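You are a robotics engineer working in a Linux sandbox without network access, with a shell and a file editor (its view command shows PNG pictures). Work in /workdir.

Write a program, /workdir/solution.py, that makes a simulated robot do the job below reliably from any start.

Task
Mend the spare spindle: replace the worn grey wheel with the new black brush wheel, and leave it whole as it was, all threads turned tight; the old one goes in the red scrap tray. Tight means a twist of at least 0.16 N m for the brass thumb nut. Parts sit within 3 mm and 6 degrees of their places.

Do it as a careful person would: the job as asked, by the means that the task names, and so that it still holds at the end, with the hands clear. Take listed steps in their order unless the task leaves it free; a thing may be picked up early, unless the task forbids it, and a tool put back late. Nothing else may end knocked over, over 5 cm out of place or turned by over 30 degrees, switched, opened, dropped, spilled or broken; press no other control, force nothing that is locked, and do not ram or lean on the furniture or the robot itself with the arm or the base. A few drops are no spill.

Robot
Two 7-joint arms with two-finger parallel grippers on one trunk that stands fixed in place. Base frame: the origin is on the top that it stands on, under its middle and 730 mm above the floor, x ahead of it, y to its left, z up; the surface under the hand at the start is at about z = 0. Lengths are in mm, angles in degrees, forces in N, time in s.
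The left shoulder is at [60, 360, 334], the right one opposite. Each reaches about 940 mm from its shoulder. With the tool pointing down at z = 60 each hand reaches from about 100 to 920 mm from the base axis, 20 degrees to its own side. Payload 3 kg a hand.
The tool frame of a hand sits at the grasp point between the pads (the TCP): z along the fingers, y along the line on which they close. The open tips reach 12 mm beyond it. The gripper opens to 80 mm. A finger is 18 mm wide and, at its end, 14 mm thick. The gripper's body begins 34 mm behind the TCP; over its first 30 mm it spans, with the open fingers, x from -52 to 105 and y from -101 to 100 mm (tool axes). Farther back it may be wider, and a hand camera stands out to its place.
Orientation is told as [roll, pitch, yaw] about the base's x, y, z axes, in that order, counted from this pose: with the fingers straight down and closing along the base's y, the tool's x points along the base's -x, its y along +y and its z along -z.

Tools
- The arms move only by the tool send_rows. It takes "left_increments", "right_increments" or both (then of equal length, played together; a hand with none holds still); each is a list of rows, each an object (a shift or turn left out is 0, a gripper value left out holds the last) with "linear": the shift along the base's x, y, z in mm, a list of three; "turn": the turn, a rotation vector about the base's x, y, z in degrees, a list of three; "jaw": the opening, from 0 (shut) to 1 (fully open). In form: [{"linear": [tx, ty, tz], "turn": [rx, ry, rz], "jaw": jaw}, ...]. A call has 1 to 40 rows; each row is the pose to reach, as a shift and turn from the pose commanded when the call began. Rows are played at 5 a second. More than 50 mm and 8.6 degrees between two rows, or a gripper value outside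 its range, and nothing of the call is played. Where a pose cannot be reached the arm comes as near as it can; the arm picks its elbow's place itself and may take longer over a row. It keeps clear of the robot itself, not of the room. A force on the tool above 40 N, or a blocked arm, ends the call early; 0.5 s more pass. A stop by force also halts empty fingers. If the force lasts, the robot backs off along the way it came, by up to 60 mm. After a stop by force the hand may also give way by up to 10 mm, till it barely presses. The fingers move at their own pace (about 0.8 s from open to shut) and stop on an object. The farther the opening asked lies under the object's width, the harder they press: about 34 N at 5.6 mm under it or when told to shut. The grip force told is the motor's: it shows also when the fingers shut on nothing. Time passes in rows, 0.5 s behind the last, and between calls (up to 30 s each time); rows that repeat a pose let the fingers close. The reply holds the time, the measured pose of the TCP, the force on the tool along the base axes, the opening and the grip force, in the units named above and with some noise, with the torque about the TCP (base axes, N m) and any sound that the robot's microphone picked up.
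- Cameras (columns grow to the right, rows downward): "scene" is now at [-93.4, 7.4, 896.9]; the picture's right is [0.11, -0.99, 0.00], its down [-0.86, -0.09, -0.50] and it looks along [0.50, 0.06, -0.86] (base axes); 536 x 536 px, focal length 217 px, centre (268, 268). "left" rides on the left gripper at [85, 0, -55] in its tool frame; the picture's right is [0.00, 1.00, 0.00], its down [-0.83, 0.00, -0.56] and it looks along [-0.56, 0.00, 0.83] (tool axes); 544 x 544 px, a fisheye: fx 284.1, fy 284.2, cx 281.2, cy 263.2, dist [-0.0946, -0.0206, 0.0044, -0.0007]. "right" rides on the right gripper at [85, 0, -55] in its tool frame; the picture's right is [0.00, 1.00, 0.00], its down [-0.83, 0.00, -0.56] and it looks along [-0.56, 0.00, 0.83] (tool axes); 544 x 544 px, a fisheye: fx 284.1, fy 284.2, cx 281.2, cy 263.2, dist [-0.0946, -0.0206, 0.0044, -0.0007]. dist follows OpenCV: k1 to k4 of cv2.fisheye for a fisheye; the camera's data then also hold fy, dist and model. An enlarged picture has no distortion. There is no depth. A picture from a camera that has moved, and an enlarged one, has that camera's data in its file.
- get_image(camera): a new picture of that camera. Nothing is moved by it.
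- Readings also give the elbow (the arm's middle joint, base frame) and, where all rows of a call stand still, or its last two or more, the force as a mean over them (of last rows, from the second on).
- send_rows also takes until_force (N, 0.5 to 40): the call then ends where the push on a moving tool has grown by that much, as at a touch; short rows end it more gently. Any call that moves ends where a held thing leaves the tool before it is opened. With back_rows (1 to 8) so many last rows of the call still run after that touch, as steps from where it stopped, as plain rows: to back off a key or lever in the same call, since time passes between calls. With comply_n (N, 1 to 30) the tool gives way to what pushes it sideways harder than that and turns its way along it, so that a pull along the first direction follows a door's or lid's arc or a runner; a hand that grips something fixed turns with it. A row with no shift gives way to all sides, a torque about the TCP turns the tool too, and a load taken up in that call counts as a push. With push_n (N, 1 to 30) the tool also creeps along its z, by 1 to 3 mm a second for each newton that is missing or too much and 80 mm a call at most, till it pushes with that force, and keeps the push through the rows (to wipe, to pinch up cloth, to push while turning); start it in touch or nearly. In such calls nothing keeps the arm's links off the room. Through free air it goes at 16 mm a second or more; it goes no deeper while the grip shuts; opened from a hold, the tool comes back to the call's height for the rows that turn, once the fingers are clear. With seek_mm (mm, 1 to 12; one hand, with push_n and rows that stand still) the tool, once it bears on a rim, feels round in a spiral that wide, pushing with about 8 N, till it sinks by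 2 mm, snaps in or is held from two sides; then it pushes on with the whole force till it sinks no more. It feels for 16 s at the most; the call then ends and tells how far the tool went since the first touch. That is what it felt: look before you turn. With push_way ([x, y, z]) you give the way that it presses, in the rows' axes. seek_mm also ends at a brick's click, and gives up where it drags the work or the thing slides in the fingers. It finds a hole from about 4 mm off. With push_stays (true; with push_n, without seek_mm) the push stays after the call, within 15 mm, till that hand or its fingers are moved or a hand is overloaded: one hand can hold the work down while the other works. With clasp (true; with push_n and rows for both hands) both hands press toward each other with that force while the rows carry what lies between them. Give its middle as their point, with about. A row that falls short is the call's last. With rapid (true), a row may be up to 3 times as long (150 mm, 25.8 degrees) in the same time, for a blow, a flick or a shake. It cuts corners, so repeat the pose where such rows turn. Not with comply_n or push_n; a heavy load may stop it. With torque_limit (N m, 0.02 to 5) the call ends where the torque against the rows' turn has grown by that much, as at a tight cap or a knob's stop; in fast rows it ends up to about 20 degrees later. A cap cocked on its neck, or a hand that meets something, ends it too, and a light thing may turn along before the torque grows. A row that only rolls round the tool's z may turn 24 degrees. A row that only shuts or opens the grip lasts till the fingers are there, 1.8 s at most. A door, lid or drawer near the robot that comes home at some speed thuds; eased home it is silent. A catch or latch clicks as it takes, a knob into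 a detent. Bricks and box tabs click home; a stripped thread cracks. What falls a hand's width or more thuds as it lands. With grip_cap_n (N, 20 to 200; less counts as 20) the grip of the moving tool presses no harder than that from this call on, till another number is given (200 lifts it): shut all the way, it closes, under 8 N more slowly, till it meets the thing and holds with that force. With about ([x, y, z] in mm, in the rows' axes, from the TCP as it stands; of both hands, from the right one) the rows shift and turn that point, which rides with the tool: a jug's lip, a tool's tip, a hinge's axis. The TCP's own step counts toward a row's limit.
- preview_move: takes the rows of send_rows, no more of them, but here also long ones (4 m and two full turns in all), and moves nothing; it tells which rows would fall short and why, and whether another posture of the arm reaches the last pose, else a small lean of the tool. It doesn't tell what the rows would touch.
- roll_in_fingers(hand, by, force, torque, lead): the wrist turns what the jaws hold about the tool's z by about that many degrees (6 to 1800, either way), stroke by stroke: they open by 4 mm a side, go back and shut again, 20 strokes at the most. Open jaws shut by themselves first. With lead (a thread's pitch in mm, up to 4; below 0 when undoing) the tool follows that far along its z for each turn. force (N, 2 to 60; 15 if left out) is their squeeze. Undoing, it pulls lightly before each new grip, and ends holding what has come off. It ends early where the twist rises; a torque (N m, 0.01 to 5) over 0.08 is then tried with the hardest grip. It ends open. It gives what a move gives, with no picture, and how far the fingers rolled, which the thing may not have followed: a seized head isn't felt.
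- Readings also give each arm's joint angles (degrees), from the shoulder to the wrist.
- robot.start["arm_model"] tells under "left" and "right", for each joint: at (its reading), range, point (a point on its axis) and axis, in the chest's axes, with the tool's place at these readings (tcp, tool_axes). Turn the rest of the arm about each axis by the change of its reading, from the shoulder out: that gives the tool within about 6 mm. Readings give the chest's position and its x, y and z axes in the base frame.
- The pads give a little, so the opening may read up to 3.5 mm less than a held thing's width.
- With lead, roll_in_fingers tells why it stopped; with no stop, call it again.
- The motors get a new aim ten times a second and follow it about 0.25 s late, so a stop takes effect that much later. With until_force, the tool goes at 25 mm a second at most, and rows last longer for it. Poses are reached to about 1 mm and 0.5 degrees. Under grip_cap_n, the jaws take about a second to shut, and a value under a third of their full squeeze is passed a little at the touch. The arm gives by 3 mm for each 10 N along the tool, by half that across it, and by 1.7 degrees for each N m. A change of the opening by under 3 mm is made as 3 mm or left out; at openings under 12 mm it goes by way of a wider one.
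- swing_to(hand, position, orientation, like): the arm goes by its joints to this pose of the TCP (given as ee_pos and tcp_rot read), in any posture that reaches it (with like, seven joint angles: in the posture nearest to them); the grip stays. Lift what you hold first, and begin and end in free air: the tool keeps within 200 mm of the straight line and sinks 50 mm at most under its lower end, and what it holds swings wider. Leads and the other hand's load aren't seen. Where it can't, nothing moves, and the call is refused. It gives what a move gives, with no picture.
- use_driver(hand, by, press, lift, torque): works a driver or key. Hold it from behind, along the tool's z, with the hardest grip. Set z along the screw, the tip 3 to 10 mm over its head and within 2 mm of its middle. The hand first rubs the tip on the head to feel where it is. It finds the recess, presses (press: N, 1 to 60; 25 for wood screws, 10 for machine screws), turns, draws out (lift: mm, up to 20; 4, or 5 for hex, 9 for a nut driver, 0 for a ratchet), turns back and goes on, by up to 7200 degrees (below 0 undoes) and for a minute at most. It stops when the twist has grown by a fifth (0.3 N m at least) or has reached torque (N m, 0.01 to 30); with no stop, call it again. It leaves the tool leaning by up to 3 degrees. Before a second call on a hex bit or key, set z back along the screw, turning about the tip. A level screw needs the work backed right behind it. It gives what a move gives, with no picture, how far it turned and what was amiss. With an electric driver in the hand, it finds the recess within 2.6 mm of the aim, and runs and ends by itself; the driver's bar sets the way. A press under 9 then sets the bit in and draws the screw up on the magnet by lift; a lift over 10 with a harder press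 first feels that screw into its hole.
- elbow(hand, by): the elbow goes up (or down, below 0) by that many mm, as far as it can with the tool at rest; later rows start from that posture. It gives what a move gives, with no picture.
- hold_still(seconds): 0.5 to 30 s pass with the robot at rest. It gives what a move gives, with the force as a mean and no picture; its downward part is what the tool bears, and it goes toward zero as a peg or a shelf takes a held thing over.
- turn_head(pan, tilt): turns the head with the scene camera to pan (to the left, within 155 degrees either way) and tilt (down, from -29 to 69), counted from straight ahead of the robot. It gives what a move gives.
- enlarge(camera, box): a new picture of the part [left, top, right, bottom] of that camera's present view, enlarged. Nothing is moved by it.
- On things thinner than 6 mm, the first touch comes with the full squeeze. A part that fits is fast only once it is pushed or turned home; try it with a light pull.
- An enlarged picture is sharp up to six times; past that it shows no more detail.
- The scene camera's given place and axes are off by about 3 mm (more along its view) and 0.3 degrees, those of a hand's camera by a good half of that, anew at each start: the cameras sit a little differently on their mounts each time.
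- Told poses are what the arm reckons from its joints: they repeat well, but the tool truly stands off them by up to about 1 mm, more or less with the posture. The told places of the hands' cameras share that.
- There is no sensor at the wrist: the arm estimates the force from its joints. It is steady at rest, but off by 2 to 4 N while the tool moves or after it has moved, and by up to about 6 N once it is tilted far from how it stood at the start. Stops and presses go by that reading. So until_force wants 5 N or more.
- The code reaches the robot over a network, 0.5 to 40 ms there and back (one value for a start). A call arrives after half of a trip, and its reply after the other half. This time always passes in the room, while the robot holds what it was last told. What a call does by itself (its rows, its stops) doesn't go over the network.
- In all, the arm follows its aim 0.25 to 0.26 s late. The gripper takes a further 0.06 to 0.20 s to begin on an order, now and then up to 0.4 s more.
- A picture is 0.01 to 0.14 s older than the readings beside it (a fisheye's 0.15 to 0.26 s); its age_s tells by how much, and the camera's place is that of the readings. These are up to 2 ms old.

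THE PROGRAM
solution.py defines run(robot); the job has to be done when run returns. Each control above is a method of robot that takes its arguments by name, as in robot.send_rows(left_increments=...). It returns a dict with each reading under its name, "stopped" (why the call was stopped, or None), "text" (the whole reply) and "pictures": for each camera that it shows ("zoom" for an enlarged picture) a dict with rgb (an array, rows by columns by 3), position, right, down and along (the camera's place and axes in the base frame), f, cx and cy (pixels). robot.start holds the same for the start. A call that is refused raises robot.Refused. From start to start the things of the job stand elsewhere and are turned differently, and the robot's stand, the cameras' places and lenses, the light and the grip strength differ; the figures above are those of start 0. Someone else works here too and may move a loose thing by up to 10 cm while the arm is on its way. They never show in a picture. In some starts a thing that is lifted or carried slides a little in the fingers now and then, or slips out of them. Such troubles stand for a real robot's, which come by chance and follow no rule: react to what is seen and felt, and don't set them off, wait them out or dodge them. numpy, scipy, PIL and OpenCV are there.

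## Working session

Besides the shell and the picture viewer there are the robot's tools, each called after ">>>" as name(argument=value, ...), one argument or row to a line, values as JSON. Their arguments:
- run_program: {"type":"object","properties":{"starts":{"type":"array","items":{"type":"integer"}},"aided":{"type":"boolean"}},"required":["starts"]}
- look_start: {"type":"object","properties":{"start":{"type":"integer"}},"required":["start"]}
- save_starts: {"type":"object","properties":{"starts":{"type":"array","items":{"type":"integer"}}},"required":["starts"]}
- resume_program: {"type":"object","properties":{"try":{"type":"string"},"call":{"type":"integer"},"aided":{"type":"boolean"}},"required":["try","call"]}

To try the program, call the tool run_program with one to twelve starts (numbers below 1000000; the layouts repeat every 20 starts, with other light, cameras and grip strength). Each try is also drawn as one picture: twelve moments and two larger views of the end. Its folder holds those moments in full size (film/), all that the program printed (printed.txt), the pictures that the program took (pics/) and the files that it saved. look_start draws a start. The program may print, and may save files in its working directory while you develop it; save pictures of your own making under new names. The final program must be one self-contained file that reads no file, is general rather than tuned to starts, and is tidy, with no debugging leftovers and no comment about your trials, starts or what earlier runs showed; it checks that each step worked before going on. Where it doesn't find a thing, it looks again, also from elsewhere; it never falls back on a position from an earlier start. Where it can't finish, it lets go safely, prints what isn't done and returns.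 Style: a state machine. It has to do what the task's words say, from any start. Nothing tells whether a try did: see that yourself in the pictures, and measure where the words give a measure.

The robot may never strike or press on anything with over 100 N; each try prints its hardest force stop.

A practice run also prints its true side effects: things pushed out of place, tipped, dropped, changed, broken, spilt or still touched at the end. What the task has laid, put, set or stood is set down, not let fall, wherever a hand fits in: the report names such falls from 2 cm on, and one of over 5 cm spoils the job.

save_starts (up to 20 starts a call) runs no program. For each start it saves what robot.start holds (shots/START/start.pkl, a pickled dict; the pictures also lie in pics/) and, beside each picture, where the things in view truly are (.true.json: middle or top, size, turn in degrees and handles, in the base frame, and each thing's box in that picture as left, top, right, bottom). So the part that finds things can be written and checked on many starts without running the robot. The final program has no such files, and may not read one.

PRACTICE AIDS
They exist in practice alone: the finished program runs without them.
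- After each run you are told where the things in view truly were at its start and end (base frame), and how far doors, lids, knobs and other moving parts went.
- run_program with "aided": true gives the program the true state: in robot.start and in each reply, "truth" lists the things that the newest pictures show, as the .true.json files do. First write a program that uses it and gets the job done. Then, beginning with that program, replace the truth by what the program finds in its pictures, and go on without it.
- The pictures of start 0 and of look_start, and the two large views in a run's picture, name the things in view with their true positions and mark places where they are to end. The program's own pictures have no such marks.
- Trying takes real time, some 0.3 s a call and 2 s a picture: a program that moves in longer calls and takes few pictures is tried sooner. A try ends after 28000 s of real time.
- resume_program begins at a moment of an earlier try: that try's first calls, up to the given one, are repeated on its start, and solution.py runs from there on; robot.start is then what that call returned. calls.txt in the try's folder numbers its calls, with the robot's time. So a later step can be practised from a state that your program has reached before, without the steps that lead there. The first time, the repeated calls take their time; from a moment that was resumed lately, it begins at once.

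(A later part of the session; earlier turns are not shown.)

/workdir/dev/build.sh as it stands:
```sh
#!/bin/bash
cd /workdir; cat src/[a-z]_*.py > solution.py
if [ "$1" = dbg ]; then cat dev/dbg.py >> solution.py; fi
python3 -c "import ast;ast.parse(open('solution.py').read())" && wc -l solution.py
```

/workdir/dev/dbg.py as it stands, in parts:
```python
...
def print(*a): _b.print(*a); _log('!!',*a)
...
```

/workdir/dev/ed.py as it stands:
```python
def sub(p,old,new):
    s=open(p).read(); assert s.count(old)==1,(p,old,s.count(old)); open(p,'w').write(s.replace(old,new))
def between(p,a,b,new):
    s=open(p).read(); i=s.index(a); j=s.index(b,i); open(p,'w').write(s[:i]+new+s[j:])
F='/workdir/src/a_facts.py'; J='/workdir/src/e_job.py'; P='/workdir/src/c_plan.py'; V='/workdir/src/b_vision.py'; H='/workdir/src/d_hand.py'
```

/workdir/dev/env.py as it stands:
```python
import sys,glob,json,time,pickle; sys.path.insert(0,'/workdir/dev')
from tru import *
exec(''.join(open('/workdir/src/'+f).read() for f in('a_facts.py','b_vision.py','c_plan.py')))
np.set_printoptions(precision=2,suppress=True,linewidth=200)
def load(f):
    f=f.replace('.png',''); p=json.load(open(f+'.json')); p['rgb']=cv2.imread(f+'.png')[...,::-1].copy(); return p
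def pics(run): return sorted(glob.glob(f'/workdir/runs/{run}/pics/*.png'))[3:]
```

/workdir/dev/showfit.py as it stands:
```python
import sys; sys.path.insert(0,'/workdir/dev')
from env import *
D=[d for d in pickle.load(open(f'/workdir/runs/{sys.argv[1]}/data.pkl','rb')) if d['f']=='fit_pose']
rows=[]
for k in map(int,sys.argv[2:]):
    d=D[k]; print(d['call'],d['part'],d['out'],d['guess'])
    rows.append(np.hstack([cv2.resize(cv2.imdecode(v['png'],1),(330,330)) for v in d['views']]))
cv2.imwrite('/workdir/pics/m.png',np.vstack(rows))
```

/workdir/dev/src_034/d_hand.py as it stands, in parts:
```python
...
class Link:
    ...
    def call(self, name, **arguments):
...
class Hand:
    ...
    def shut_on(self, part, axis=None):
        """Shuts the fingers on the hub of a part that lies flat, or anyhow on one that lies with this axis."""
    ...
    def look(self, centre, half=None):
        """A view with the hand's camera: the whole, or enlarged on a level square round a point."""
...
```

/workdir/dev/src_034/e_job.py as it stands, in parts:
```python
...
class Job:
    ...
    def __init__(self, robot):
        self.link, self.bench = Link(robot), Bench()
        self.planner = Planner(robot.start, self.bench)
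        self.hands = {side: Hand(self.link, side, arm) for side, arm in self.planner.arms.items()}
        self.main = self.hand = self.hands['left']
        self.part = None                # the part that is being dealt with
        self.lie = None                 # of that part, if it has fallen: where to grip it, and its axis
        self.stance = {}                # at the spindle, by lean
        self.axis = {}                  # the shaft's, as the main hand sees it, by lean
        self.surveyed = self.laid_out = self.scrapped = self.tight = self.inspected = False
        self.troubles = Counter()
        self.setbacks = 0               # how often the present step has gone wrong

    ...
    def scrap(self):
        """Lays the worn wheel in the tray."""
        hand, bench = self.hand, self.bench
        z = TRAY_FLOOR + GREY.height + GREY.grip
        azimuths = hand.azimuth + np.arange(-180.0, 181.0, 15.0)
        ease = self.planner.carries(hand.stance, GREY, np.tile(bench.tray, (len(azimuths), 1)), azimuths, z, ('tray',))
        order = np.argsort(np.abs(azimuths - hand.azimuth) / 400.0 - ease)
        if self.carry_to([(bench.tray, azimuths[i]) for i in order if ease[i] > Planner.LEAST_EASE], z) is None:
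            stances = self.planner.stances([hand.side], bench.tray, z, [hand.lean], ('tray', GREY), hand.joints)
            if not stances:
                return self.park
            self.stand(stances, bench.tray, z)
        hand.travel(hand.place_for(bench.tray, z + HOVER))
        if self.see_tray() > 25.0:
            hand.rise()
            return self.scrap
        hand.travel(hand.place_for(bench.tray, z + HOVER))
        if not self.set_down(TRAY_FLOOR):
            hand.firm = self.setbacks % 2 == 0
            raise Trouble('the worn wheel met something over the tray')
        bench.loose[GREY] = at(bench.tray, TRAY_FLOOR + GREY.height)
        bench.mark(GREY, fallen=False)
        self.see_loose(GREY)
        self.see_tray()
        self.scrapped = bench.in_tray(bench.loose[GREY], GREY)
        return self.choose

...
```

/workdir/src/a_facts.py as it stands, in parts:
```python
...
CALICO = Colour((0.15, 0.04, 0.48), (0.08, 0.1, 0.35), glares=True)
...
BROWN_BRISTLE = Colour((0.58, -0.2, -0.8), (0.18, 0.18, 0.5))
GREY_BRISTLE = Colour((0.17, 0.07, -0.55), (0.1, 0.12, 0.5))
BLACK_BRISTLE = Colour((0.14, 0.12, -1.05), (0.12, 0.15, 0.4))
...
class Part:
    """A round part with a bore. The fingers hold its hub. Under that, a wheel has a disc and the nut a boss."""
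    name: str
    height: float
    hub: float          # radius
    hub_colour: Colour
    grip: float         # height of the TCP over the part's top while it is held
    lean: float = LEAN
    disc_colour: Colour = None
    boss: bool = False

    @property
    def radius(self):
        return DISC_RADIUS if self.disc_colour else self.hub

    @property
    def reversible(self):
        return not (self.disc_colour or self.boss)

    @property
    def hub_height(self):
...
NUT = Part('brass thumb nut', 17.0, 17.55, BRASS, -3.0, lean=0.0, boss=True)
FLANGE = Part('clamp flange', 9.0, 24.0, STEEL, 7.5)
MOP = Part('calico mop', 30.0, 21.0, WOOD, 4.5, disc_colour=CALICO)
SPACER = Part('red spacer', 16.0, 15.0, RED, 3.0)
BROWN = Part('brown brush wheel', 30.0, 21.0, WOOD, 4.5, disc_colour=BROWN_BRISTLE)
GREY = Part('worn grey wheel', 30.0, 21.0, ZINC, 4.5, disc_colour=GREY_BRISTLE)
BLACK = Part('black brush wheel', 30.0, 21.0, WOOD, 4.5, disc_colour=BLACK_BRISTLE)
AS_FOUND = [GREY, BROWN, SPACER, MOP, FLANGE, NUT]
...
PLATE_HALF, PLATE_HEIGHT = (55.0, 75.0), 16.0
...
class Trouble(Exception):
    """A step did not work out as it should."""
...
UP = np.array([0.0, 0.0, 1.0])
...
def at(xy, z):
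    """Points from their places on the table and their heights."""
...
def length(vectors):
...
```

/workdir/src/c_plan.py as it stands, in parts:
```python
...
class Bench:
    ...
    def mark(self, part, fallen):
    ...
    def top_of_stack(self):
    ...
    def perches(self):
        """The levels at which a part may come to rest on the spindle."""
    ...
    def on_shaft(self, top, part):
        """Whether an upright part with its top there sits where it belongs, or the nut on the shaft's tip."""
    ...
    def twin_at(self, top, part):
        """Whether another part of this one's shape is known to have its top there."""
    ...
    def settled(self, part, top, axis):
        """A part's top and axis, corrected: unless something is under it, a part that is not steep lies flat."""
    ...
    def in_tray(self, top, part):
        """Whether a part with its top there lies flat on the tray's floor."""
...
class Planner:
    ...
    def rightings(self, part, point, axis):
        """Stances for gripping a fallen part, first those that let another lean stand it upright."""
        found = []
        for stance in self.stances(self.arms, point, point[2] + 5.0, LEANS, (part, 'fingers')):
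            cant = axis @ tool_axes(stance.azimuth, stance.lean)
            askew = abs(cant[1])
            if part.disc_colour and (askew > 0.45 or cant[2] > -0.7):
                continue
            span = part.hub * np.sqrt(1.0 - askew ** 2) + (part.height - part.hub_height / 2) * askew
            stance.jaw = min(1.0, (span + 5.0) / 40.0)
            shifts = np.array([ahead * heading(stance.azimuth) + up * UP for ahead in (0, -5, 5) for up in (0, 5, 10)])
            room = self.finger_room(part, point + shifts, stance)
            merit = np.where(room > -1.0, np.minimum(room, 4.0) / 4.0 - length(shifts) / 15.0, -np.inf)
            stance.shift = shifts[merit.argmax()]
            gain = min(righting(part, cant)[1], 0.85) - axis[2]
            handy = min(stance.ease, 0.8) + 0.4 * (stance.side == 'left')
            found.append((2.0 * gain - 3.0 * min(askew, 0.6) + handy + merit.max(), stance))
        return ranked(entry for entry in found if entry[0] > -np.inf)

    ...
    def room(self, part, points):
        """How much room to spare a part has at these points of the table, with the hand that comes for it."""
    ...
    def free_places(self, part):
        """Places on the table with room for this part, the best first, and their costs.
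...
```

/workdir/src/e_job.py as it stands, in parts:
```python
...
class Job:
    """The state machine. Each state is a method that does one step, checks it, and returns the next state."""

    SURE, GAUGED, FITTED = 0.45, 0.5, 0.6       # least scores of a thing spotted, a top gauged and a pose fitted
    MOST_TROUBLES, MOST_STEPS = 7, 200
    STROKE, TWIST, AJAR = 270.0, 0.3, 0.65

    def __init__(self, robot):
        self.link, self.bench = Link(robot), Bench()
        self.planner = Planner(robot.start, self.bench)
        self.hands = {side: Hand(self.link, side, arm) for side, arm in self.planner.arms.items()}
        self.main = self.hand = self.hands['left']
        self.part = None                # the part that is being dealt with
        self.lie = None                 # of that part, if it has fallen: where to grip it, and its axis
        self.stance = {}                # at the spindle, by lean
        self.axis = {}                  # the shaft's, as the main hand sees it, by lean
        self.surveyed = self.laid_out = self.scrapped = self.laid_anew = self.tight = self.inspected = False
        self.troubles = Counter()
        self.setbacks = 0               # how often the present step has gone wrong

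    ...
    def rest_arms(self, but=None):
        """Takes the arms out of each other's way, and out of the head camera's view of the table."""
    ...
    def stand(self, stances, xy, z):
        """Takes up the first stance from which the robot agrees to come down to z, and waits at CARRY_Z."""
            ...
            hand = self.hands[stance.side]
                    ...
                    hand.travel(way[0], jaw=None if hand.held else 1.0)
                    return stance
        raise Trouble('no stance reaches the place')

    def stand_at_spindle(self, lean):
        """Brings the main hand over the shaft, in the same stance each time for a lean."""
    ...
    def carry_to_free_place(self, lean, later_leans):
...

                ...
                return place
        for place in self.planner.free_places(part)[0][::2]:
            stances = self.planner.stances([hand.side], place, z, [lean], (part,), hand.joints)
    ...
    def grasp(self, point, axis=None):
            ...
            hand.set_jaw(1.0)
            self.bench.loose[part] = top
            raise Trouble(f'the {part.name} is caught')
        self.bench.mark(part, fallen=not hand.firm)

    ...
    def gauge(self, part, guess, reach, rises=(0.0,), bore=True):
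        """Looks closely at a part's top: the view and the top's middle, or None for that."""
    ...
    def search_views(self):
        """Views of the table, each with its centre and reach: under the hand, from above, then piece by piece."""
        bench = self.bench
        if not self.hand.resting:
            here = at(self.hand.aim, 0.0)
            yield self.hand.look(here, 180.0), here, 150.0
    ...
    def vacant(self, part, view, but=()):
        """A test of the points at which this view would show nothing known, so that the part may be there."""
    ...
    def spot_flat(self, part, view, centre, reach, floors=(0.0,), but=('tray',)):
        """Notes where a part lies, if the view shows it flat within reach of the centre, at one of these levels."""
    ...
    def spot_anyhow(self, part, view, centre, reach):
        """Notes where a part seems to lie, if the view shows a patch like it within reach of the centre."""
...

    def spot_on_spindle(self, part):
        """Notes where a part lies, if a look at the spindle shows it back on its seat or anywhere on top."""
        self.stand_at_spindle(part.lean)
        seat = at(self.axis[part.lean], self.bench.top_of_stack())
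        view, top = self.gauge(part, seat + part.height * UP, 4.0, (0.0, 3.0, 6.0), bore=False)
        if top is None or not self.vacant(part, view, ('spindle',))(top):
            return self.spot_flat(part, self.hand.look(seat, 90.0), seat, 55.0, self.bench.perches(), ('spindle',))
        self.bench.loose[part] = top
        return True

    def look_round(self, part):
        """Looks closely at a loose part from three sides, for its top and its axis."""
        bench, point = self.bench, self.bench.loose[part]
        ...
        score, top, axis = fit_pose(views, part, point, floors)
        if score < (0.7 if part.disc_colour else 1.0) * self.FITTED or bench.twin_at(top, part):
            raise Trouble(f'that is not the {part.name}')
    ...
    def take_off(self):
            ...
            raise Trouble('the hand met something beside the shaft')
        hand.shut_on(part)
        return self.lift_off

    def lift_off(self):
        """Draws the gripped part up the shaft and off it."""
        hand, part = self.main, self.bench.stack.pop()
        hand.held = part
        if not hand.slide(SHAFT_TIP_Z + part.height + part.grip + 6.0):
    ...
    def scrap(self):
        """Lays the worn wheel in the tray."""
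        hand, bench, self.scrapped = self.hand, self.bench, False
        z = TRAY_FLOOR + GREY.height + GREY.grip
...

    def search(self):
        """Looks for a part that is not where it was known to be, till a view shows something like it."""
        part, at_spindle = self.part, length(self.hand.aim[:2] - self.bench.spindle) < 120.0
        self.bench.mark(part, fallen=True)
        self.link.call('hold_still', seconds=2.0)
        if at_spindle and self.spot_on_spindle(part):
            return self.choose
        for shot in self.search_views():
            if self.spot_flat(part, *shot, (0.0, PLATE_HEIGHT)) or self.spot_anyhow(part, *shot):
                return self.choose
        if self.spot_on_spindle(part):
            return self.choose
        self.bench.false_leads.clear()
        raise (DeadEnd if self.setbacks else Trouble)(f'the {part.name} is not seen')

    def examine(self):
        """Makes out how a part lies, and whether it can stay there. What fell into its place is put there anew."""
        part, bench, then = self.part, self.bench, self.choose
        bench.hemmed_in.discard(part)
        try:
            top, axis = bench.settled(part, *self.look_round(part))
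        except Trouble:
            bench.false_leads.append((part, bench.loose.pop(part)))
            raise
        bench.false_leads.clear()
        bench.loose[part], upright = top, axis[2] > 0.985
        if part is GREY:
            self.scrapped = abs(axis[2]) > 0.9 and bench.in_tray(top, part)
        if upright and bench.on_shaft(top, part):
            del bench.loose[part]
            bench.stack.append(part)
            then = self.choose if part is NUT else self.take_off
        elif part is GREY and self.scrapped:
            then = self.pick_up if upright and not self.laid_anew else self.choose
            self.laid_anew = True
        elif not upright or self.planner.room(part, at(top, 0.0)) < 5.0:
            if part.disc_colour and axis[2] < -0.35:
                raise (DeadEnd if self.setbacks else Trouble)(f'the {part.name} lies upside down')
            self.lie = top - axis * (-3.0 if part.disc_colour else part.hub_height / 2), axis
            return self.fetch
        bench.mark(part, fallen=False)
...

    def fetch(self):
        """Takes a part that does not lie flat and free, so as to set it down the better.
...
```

```bash
cd /workdir; awk '/forced slip worn grey/{f=1} f' runs/037_start293/log.txt | grep -v 'send\|swin\|TRUTH\|recover' | head -48 | cut -c1-150; echo; awk '/forced slip brown/{f=1} f' runs/037_start272/log.txt | grep -v 'TRUTH\|spot_' | sed -n '8,48p' | cut -c1-190; python3 dev/showfit.py 037_start293 1 2
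```

```text
!! lift_off: forced slip worn grey wheel r 3 z 109
== search worn grey wheel t=320 call 228
    gauge_top #236 worn grey wheel 0.96 [285.4 -94.2  70.4] err [0.4 0.8 0.4] tilt 0 0.0s
== examine worn grey wheel t=327 call 236
!! fit_pose #251 worn grey wheel 0.41 [286.  -95.4  52.5] tilt 3 bearing 126 true ([285.0, -95.0, 55.0], 0)
!! examine: that is not the worn grey wheel
== search worn grey wheel t=348 call 253
    spot_part #256 worn grey wheel 0.34 [ 310.2 -109.2   30. ] err [ 25.2 -14.2 -40. ] tilt 0 0.3s
    spot_part #256 worn grey wheel 0.35 [ 313.7 -115.5   46. ] err [ 28.7 -20.5 -24. ] tilt 0 0.3s
    spot_patch #256 worn grey wheel 0.54 [ 234.2 -334.2   24.5] err [ -50.8 -239.2  -45.5] tilt 0 0.3s
== examine worn grey wheel t=352 call 256
    spot_patch #264 worn grey wheel 0.50 [ 261.5 -439.9   24.5] err [ -23.5 -344.9  -45.5] tilt 0 0.1s
!! fit_pose #274 worn grey wheel -0.05 [ 252.8 -464.3   42.4] tilt 81 bearing -155 true ([285.0, -95.0, 55.0], 0)
!! examine: that is not the worn grey wheel
== search worn grey wheel t=374 call 276
    spot_part #279 worn grey wheel 0.08 [ 282.6 -209.6   30. ] err [  -2.4 -114.6  -40. ] tilt 0 0.3s
    spot_part #279 worn grey wheel 0.23 [ 301.5 -297.1   46. ] err [  16.5 -202.1  -24. ] tilt 0 0.3s
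    spot_patch #279 worn grey wheel 0.46 [ 458.  -415.5   24.5] err [ 173.  -320.5  -45.5] tilt 0 0.3s
== examine worn grey wheel t=378 call 279
    spot_patch #288 worn grey wheel 0.19 [ 566.  -435.9   24.5] err [ 281.  -340.9  -45.5] tilt 0 0.2s
    spot_part #288 worn grey wheel 0.14 [ 537.6 -396.1   30. ] err [ 252.6 -301.1  -40. ] tilt 0 0.1s
!! fit_pose #298 worn grey wheel 0.06 [ 506.  -365.5    9. ] tilt 107 bearing 176 true ([285.0, -95.0, 55.0], 0)
!! examine: that is not the worn grey wheel
== search worn grey wheel t=408 call 300
    spot_part #303 worn grey wheel 0.22 [ 521.2 -342.4   30. ] err [ 236.2 -247.4  -40. ] tilt 0 0.3s
    spot_part #303 worn grey wheel 0.32 [ 527.6 -302.3   46. ] err [ 242.6 -207.3  -24. ] tilt 0 0.3s
    spot_patch #303 worn grey wheel 0.57 [ 432.  -154.9   24.5] err [147.  -59.9 -45.5] tilt 0 0.3s
== examine worn grey wheel t=412 call 303
    spot_patch #311 worn grey wheel 0.07 [ 399.6 -158.5   24.5] err [114.6 -63.5 -45.5] tilt 0 0.2s
    spot_part #311 worn grey wheel 0.13 [ 329.3 -154.9   30. ] err [ 44.3 -59.9 -40. ] tilt 0 0.1s
!! fit_pose #321 worn grey wheel 0.27 [ 479.2 -167.2   21.9] tilt 120 bearing -180 true ([285.0, -95.0, 55.0], 0)
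!! examine: that is not the worn grey wheel
== search worn grey wheel t=440 call 323
    spot_part #326 worn grey wheel 0.20 [ 319.8 -155.3   30. ] err [ 34.8 -60.3 -40. ] tilt 0 0.2s
    spot_part #326 worn grey wheel 0.29 [ 301.8 -134.9   46. ] err [ 16.8 -39.9 -24. ] tilt 0 0.2s
    spot_patch #326 worn grey wheel 0.44 [ 368.8 -424.3   24.5] err [  83.8 -329.3  -45.5] tilt 0 0.3s
    spot_part #336 worn grey wheel 0.36 [ 309.  -135.2   30. ] err [ 24.  -40.2 -40. ] tilt 0 0.5s
    spot_part #336 worn grey wheel 0.37 [254.4 -96.9  46. ] err [-30.6  -1.9 -24. ] tilt 0 0.5s
    spot_patch #336 worn grey wheel 0.24 [356.4 -90.4  24.5] err [ 71.4   4.6 -45.5] tilt 0 1.6s
    spot_part #337 worn grey wheel 0.26 [278.5 -61.3  30. ] err [ -6.5  33.7 -40. ] tilt 0 0.6s
    spot_part #337 worn grey wheel 0.26 [272.  -60.1  46. ] err [-13.   34.9 -24. ] tilt 0 0.5s
    spot_patch #337 worn grey wheel 0.26 [444.  521.6  24.5] err [159.  616.6 -45.5] tilt 0 1.6s
    spot_part #338 worn grey wheel 0.26 [ 309.9 -135.3   30. ] err [ 24.9 -40.3 -40. ] tilt 0 0.5s
    spot_part #338 worn grey wheel 0.27 [ 281.4 -222.7   46. ] err [  -3.6 -127.7  -24. ] tilt 0 0.4s
    spot_patch #338 worn grey wheel 0.22 [ 495.6 -686.4   24.5] err [ 210.6 -591.4  -45.5] tilt 0 1.7s
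    spot_part #339 worn grey wheel 0.49 [ 293.7 -128.4   30. ] err [  8.7 -33.4 -40. ] tilt 0 0.2s
    spot_part #339 worn grey wheel 0.48 [ 292.8 -133.1   46. ] err [  7.8 -38.1 -24. ] tilt 0 0.2s
== examine worn grey wheel t=452 call 339

  #198 278s swin l  p [310.9, 359.2, 692.9] F [-0.5, 0.9, -1.4] w 66.2 ff 0.1 ('q', [0, -48, 0, 108, 0, 105, 0], 'dq', 0) 
  #199 281s swin r  p [277.0, 136.4, 340.0] F [-0.3, 0.2, 0.4] w 79.9 ff 0.2 ('q', [52, 6, 7, 110, 20, 78, 53], 'dq', 8) 
  #201 282s send r  p [277.0, 136.1, 220.2] F [0.1, 0.1, 1.6] w 79.9 ff 0.1  
  #207 288s send r  p [401.6, 214.7, 219.6] F [-1.5, 0.4, -1.1] w 79.9 ff 0.0  
  #211 292s send r  p [363.5, 14.7, 220.7] F [-1.9, 2.2, -0.4] w 79.9 ff 0.1  
!! fit_pose #213 brown brush wheel 1.38 [277.  136.6  20.1] tilt 1 bearing -5 true ([277.0, 136.0, 15.0], 0)
== fetch brown brush wheel t=293 call 213
  #215 301s send r  p [363.9, 14.1, 339.8] F [0.2, 2.0, -0.9] w 79.9 ff 0.1  
  #216 303s swin r  p [309.4, -360.1, 693.3] F [0.8, 0.3, -1.6] w 79.9 ff 0.1 ('q', [0, -48, 0, 108, 0, 105, 0], 'dq', 0) 
  #217 307s swin l  p [476.2, 257.8, 412.4] F [-0.8, 0.8, 2.3] w 66.2 ff 0.2 ('q', [-43, -5, 55, 107, 2, 106, 34], 'dq', 3) 
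  #218 309s swin l  p [352.8, 44.1, 365.0] F [-0.8, 0.6, 1.4] w 66.2 ff 0.0 ('q', [-45, 40, 104, 116, -20, 98, 76], 'dq', 3) 
  #219 310s swin l  p [277.8, 137.1, 340.2] F [1.0, -1.3, 0.4] w 66.2 ff 0.0 ('q', [-68, 76, 120, 146, -32, 93, 94], 'dq', 3) 
  #221 312s send l  p [277.9, 136.5, 220.3] F [-0.8, -0.3, 2.3] w 79.9 ff 0.0  
  #222 313s send l  p [278.1, 137.1, 127.3] F [-0.6, 0.0, 2.5] w 52.2 ff 0.0  
  #223 314s send l  p [278.6, 136.8, 77.4] F [-0.5, 0.3, 2.3] w 52.2 ff 0.1  
  #224 316s send l {'until_force': 8.0} p [278.1, 136.5, 37.3] F [-0.1, 0.3, 3.2] w 52.2 ff 0.0  
  #225 317s send l {'until_force': 6.0} p [278.5, 137.0, 33.1] F [-0.2, -0.4, 3.0] w 52.2 ff 0.0  
  #226 319s send l  p [278.6, 137.0, 32.9] F [-0.2, -0.7, 3.0] w 40.7 ff 31.7  
  #227 320s send l {'until_force': 14.0} p [278.3, 137.2, 58.3] F [-0.8, -0.2, -1.1] w 40.7 ff 32.5  
  #228 322s send l  p [277.9, 137.3, 219.9] F [-1.8, 1.2, -0.3] w 40.7 ff 32.0  
== park brown brush wheel t=322 call 228
  #230 324s send l  p [277.5, 136.5, 340.0] F [-0.5, 1.5, -0.5] w 40.3 ff 32.1  
  #231 327s swin l  p [83.0, -106.8, 400.7] F [0.1, 0.4, 1.0] w 40.0 ff 30.6 ('q', [-18, 37, 110, 119, -7, 81, 46], 'dq', 1) 
  #232 331s swin l  p [342.9, -298.8, 602.7] F [-0.7, 0.6, -1.1] w 40.0 ff 31.1 ('q', [37, 18, 25, 72, 43, 69, -94], 'dq', 2) 
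  #233 swing_to REFUSED swing_to was refused (it found no way there; nothing moved)
  #234 333s swin l  p [441.2, -201.3, 743.9] F [-1.6, -0.3, 1.2] w 40.0 ff 30.6 ('q', [19, 28, 52, 41, 6, 82, -108], 'dq', 1) 
  #235 swing_to REFUSED swing_to was refused (it found no way there; nothing moved)
  #236 swing_to REFUSED swing_to was refused (it found no way there; nothing moved)
  #237 swing_to REFUSED swing_to was refused (it found no way there; nothing moved)
!! park: no stance reaches the place
== recover brown brush wheel t=333 call 237
== park brown brush wheel t=333 call 237
  #238 swing_to REFUSED swing_to was refused (it found no way there; nothing moved)
  #239 swing_to REFUSED swing_to was refused (it found no way there; nothing moved)
  #240 swing_to REFUSED swing_to was refused (it found no way there; nothing moved)
  #241 swing_to REFUSED swing_to was refused (it found no way there; nothing moved)
!! park: no stance reaches the place
== recover brown brush wheel t=333 call 241
== park brown brush wheel t=333 call 241
  #242 swing_to REFUSED swing_to was refused (it found no way there; nothing moved)
  #243 swing_to REFUSED swing_to was refused (it found no way there; nothing moved)
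251 worn grey wheel (np.float64(0.40530063002539224), array([285.59, -94.76,  67.52]), array([-0.03,  0.04,  1.  ])) [285.39 -94.19  70.42]
274 worn grey wheel (np.float64(-0.05293324143014426), array([ 239.39, -470.6 ,   44.79]), array([-0.89, -0.42,  0.16])) [ 261.54 -439.91   24.5 ]
```

View /workdir/pics/m.png

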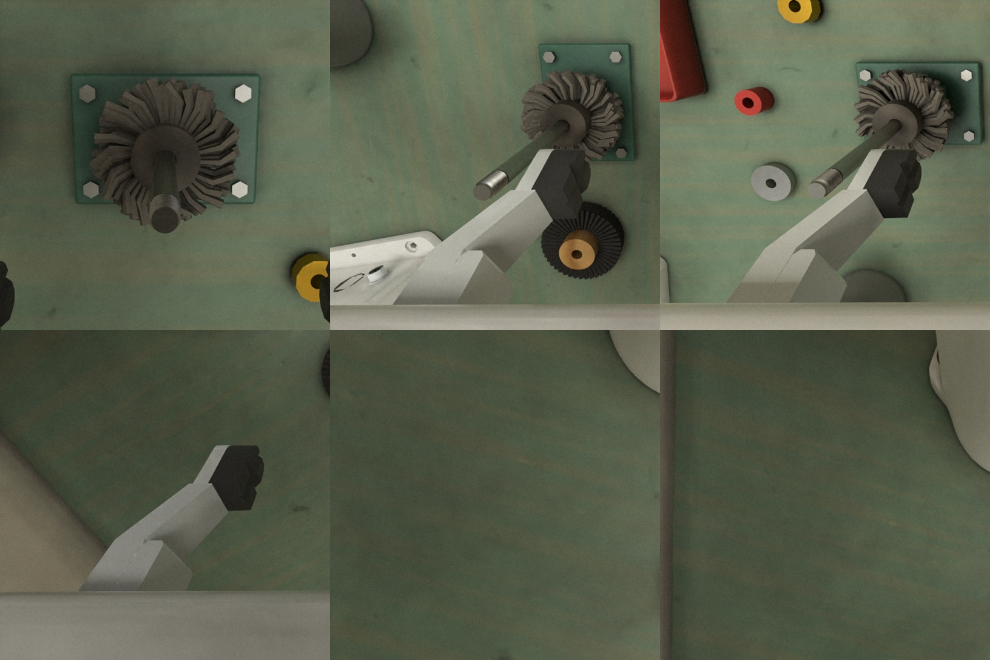

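```bash
cd /workdir; python3 - <<'E'
import glob,re,numpy as np,collections
T=collections.defaultdict(list);Fa=collections.defaultdict(list)
for f in glob.glob('runs/03[3-7]_start*/log.txt'):
    st=''
    for l in open(f):
        if l.startswith('=='): st=l.split()[1]
        m=re.match(r'\s+spot_patch #\d+ ([a-z ]+) ([\d.-]+) \[.*?\] err \[(.*?)\]',l)
        if m:
            e=np.array(m[3].split(),float); (T if np.hypot(*e[:2])<45 else Fa)[st,m[1]].append(float(m[2]))
for k in sorted(set(T)|set(Fa)): print(k,'true',len(T[k]),sorted(T[k])[:8],'false',sorted(Fa[k])[::-1][:6])
E
```

```text
('examine', 'black brush wheel') true 7 [0.98, 0.98, 0.98, 0.99, 0.99, 0.99, 0.99] false [0.04, 0.02, 0.02, 0.02, 0.01, 0.01]
('examine', 'brass thumb nut') true 41 [0.86, 0.96, 0.96, 0.96, 0.97, 0.97, 0.97, 0.97] false [0.04, 0.01, 0.0, 0.0]
('examine', 'brown brush wheel') true 23 [0.9, 0.96, 0.97, 0.98, 0.98, 0.98, 0.98, 0.99] false [0.09]
('examine', 'calico mop') true 15 [0.94, 0.95, 0.97, 0.99, 0.99, 0.99, 0.99, 0.99] false [0.02]
('examine', 'clamp flange') true 14 [0.27, 0.96, 0.97, 0.97, 0.97, 0.97, 0.97, 0.97] false []
('examine', 'red spacer') true 19 [0.9, 0.9, 0.92, 0.93, 0.94, 0.94, 0.95, 0.95] false [0.15, 0.08, 0.01, 0.0]
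('examine', 'worn grey wheel') true 3 [0.89, 0.99, 0.99] false [0.5, 0.19, 0.14, 0.12, 0.11, 0.09]
('search', 'black brush wheel') true 0 [] false [0.64]
('search', 'brass thumb nut') true 8 [0.04, 0.29, 0.45, 0.45, 0.47, 0.81, 0.83, 0.95] false [0.43, 0.38, 0.38, 0.38, 0.37, 0.35]
('search', 'calico mop') true 0 [] false [0.61, 0.25]
('search', 'clamp flange') true 1 [0.42] false [0.67]
('search', 'red spacer') true 4 [0.17, 0.29, 0.37, 0.41] false [0.47, 0.46, 0.41, 0.39, 0.39, 0.38]
('search', 'worn grey wheel') true 1 [0.82] false [0.57, 0.54, 0.46, 0.46, 0.46, 0.44]
```

```bash
cd /workdir; cat > /tmp/e.py <<'E'
exec(open('/workdir/dev/ed.py').read())
sub(F,"""    boss: bool = False

""","""    boss: bool = False
    clear_rim: float = 0.6      # least share of its rim that shows as an edge

""")
sub(F,"WOOD, 4.5, disc_colour=CALICO)","WOOD, 4.5, disc_colour=CALICO, clear_rim=0.45)")
sub(F,"disc_colour=BROWN_BRISTLE)","disc_colour=BROWN_BRISTLE, clear_rim=0.45)")
sub(F,"disc_colour=BLACK_BRISTLE)","disc_colour=BLACK_BRISTLE, clear_rim=0.45)")
sub(F,"disc_colour=GREY_BRISTLE)","disc_colour=GREY_BRISTLE, clear_rim=0.33)")
sub(J,"SURE, GAUGED, FITTED = 0.45, 0.5, 0.6       # least scores of a thing spotted, a top gauged and a pose fitted","SURE, GAUGED = 0.45, 0.5        # least scores of a thing spotted and of a top gauged")
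sub(J,"if score < (0.7 if part.disc_colour else 1.0) * self.FITTED or bench.twin_at(top, part):","if score < part.clear_rim or bench.twin_at(top, part):")
sub(J,"self.scrapped = self.laid_anew = self.tight","self.scrapped = self.tight")
sub(J,"hand, bench, self.scrapped = self.hand, self.bench, False","hand, bench = self.hand, self.bench")
sub(J,"        if not self.hand.resting:\n","        if not self.hand.resting and not bench.false_leads:\n")
sub(J,"""                    return stance
        raise Trouble('no stance""","""                    return stance
        self.rest_arms()
        raise Trouble('no stance""")
sub(J,"for place in self.planner.free_places(part)[0][::2]:","for place in self.planner.free_places(part)[0][3 * self.setbacks::2]:")
sub(P,"handy = min(stance.ease, 0.8) + 0.4 * (stance.side == 'left')","handy = min(stance.ease, 0.8) + 0.4 * (stance.side == 'left') - abs(stance.joints[2]) / 300.0")
between(J,"    def spot_on_spindle(self, part):","    def look_round(",'''    def spot_on_spindle(self, part):
        """Notes where a part is, if a look at the spindle shows it back on its seat or lying on top."""
        bench = self.bench
        self.stand_at_spindle(part.lean)
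        seat = at(self.axis[part.lean], bench.top_of_stack())
        view, top = self.gauge(part, seat + part.height * UP, 4.0, (0.0, 3.0, 6.0), bore=False)
        if part is not NUT and top is not None and self.vacant(part, view, ('spindle',))(top):
            bench.stack.append(part)
            return True
        return self.spot_flat(part, self.hand.look(seat, 90.0), seat, 55.0, bench.perches(), ('spindle',))

''')
between(J,"    def examine(self):","    def fetch(self):",'''    def examine(self):
        """Makes out how a part lies, and whether it can stay there."""
        part, bench = self.part, self.bench
        bench.hemmed_in.discard(part)
        try:
            top, axis = bench.settled(part, *self.look_round(part))
        except Trouble:
            bench.false_leads.append((part, bench.loose.pop(part)))
            raise
        bench.false_leads.clear()
        bench.loose[part], upright = top, axis[2] > 0.985
        if part is GREY:
            self.scrapped = abs(axis[2]) > 0.9 and bench.in_tray(top, part)
        if upright and bench.on_shaft(top, part):
            del bench.loose[part]
            bench.stack.append(part)
        elif not (part is GREY and self.scrapped or upright and self.planner.room(part, at(top, 0.0)) > 5.0):
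            if part.disc_colour and axis[2] < -0.35:
                raise (DeadEnd if self.setbacks else Trouble)(f'the {part.name} lies upside down')
            self.lie = top - axis * (-3.0 if part.disc_colour else part.hub_height / 2), axis
            return self.fetch
        bench.mark(part, fallen=False)
        return self.choose

''')
between(J,"    def search(self):","    def examine(self):",'''    def search(self):
        """Looks for a part that is not where it was known to be. One that seems to be on its seat is felt for."""
        part, bench = self.part, self.bench
        at_spindle = length(self.hand.aim[:2] - bench.spindle) < 120.0
        bench.mark(part, fallen=True)
        self.link.call('hold_still', seconds=2.0)
        on_table = (self.spot_flat(part, *shot, (0.0, PLATE_HEIGHT)) or self.spot_anyhow(part, *shot)
                    for shot in self.search_views())
        if at_spindle and self.spot_on_spindle(part) or any(on_table) or self.spot_on_spindle(part):
            return self.take_off if part in bench.stack else self.choose
        bench.false_leads.clear()
        raise (DeadEnd if self.setbacks else Trouble)(f'the {part.name} is not seen')

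''')
sub(J,"""        hand.shut_on(part)
        return self.lift_off
""","""        try:
            hand.shut_on(part)
        except Trouble:
            self.bench.false_leads.append((self.bench.stack.pop(), hand.position))
            raise
        return self.lift_off
""")
sub(J,"""            self.bench.loose[part] = top
            raise Trouble(f'the {part.name} is not down on its seat')""","""            self.bench.loose[part] = top
            self.bench.mark(part, fallen=True)
            raise Trouble(f'the {part.name} is not down on its seat')""")
E
python3 /tmp/e.py; dev/build.sh dbg; grep -n "false_leads" src/*.py
```

```text
1948 solution.py
src/c_plan.py:118:    false_leads: list = field(default_factory=list)     # a part, and a place where something else looks like it
src/e_job.py:247:        if not self.hand.resting and not bench.false_leads:
src/e_job.py:261:        others += [place for other, place in bench.false_leads if other is part]
src/e_job.py:463:            self.bench.false_leads.append((self.bench.stack.pop(), hand.position))
src/e_job.py:664:        bench.false_leads.clear()
src/e_job.py:674:            bench.false_leads.append((part, bench.loose.pop(part)))
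src/e_job.py:676:        bench.false_leads.clear()
```

```bash
cd /workdir; cat > /tmp/e.py <<'E'
exec(open('/workdir/dev/ed.py').read())
sub(J,"""            self.bench.false_leads.append((self.bench.stack.pop(), hand.position))
            raise
""","""            self.bench.false_leads.append((self.bench.stack.pop(), hand.position))
            raise
        self.bench.false_leads.clear()
""")
E
python3 /tmp/e.py; dev/build.sh dbg; cat dev/x_slip3.py >> solution.py
```

```text
1949 solution.py
```

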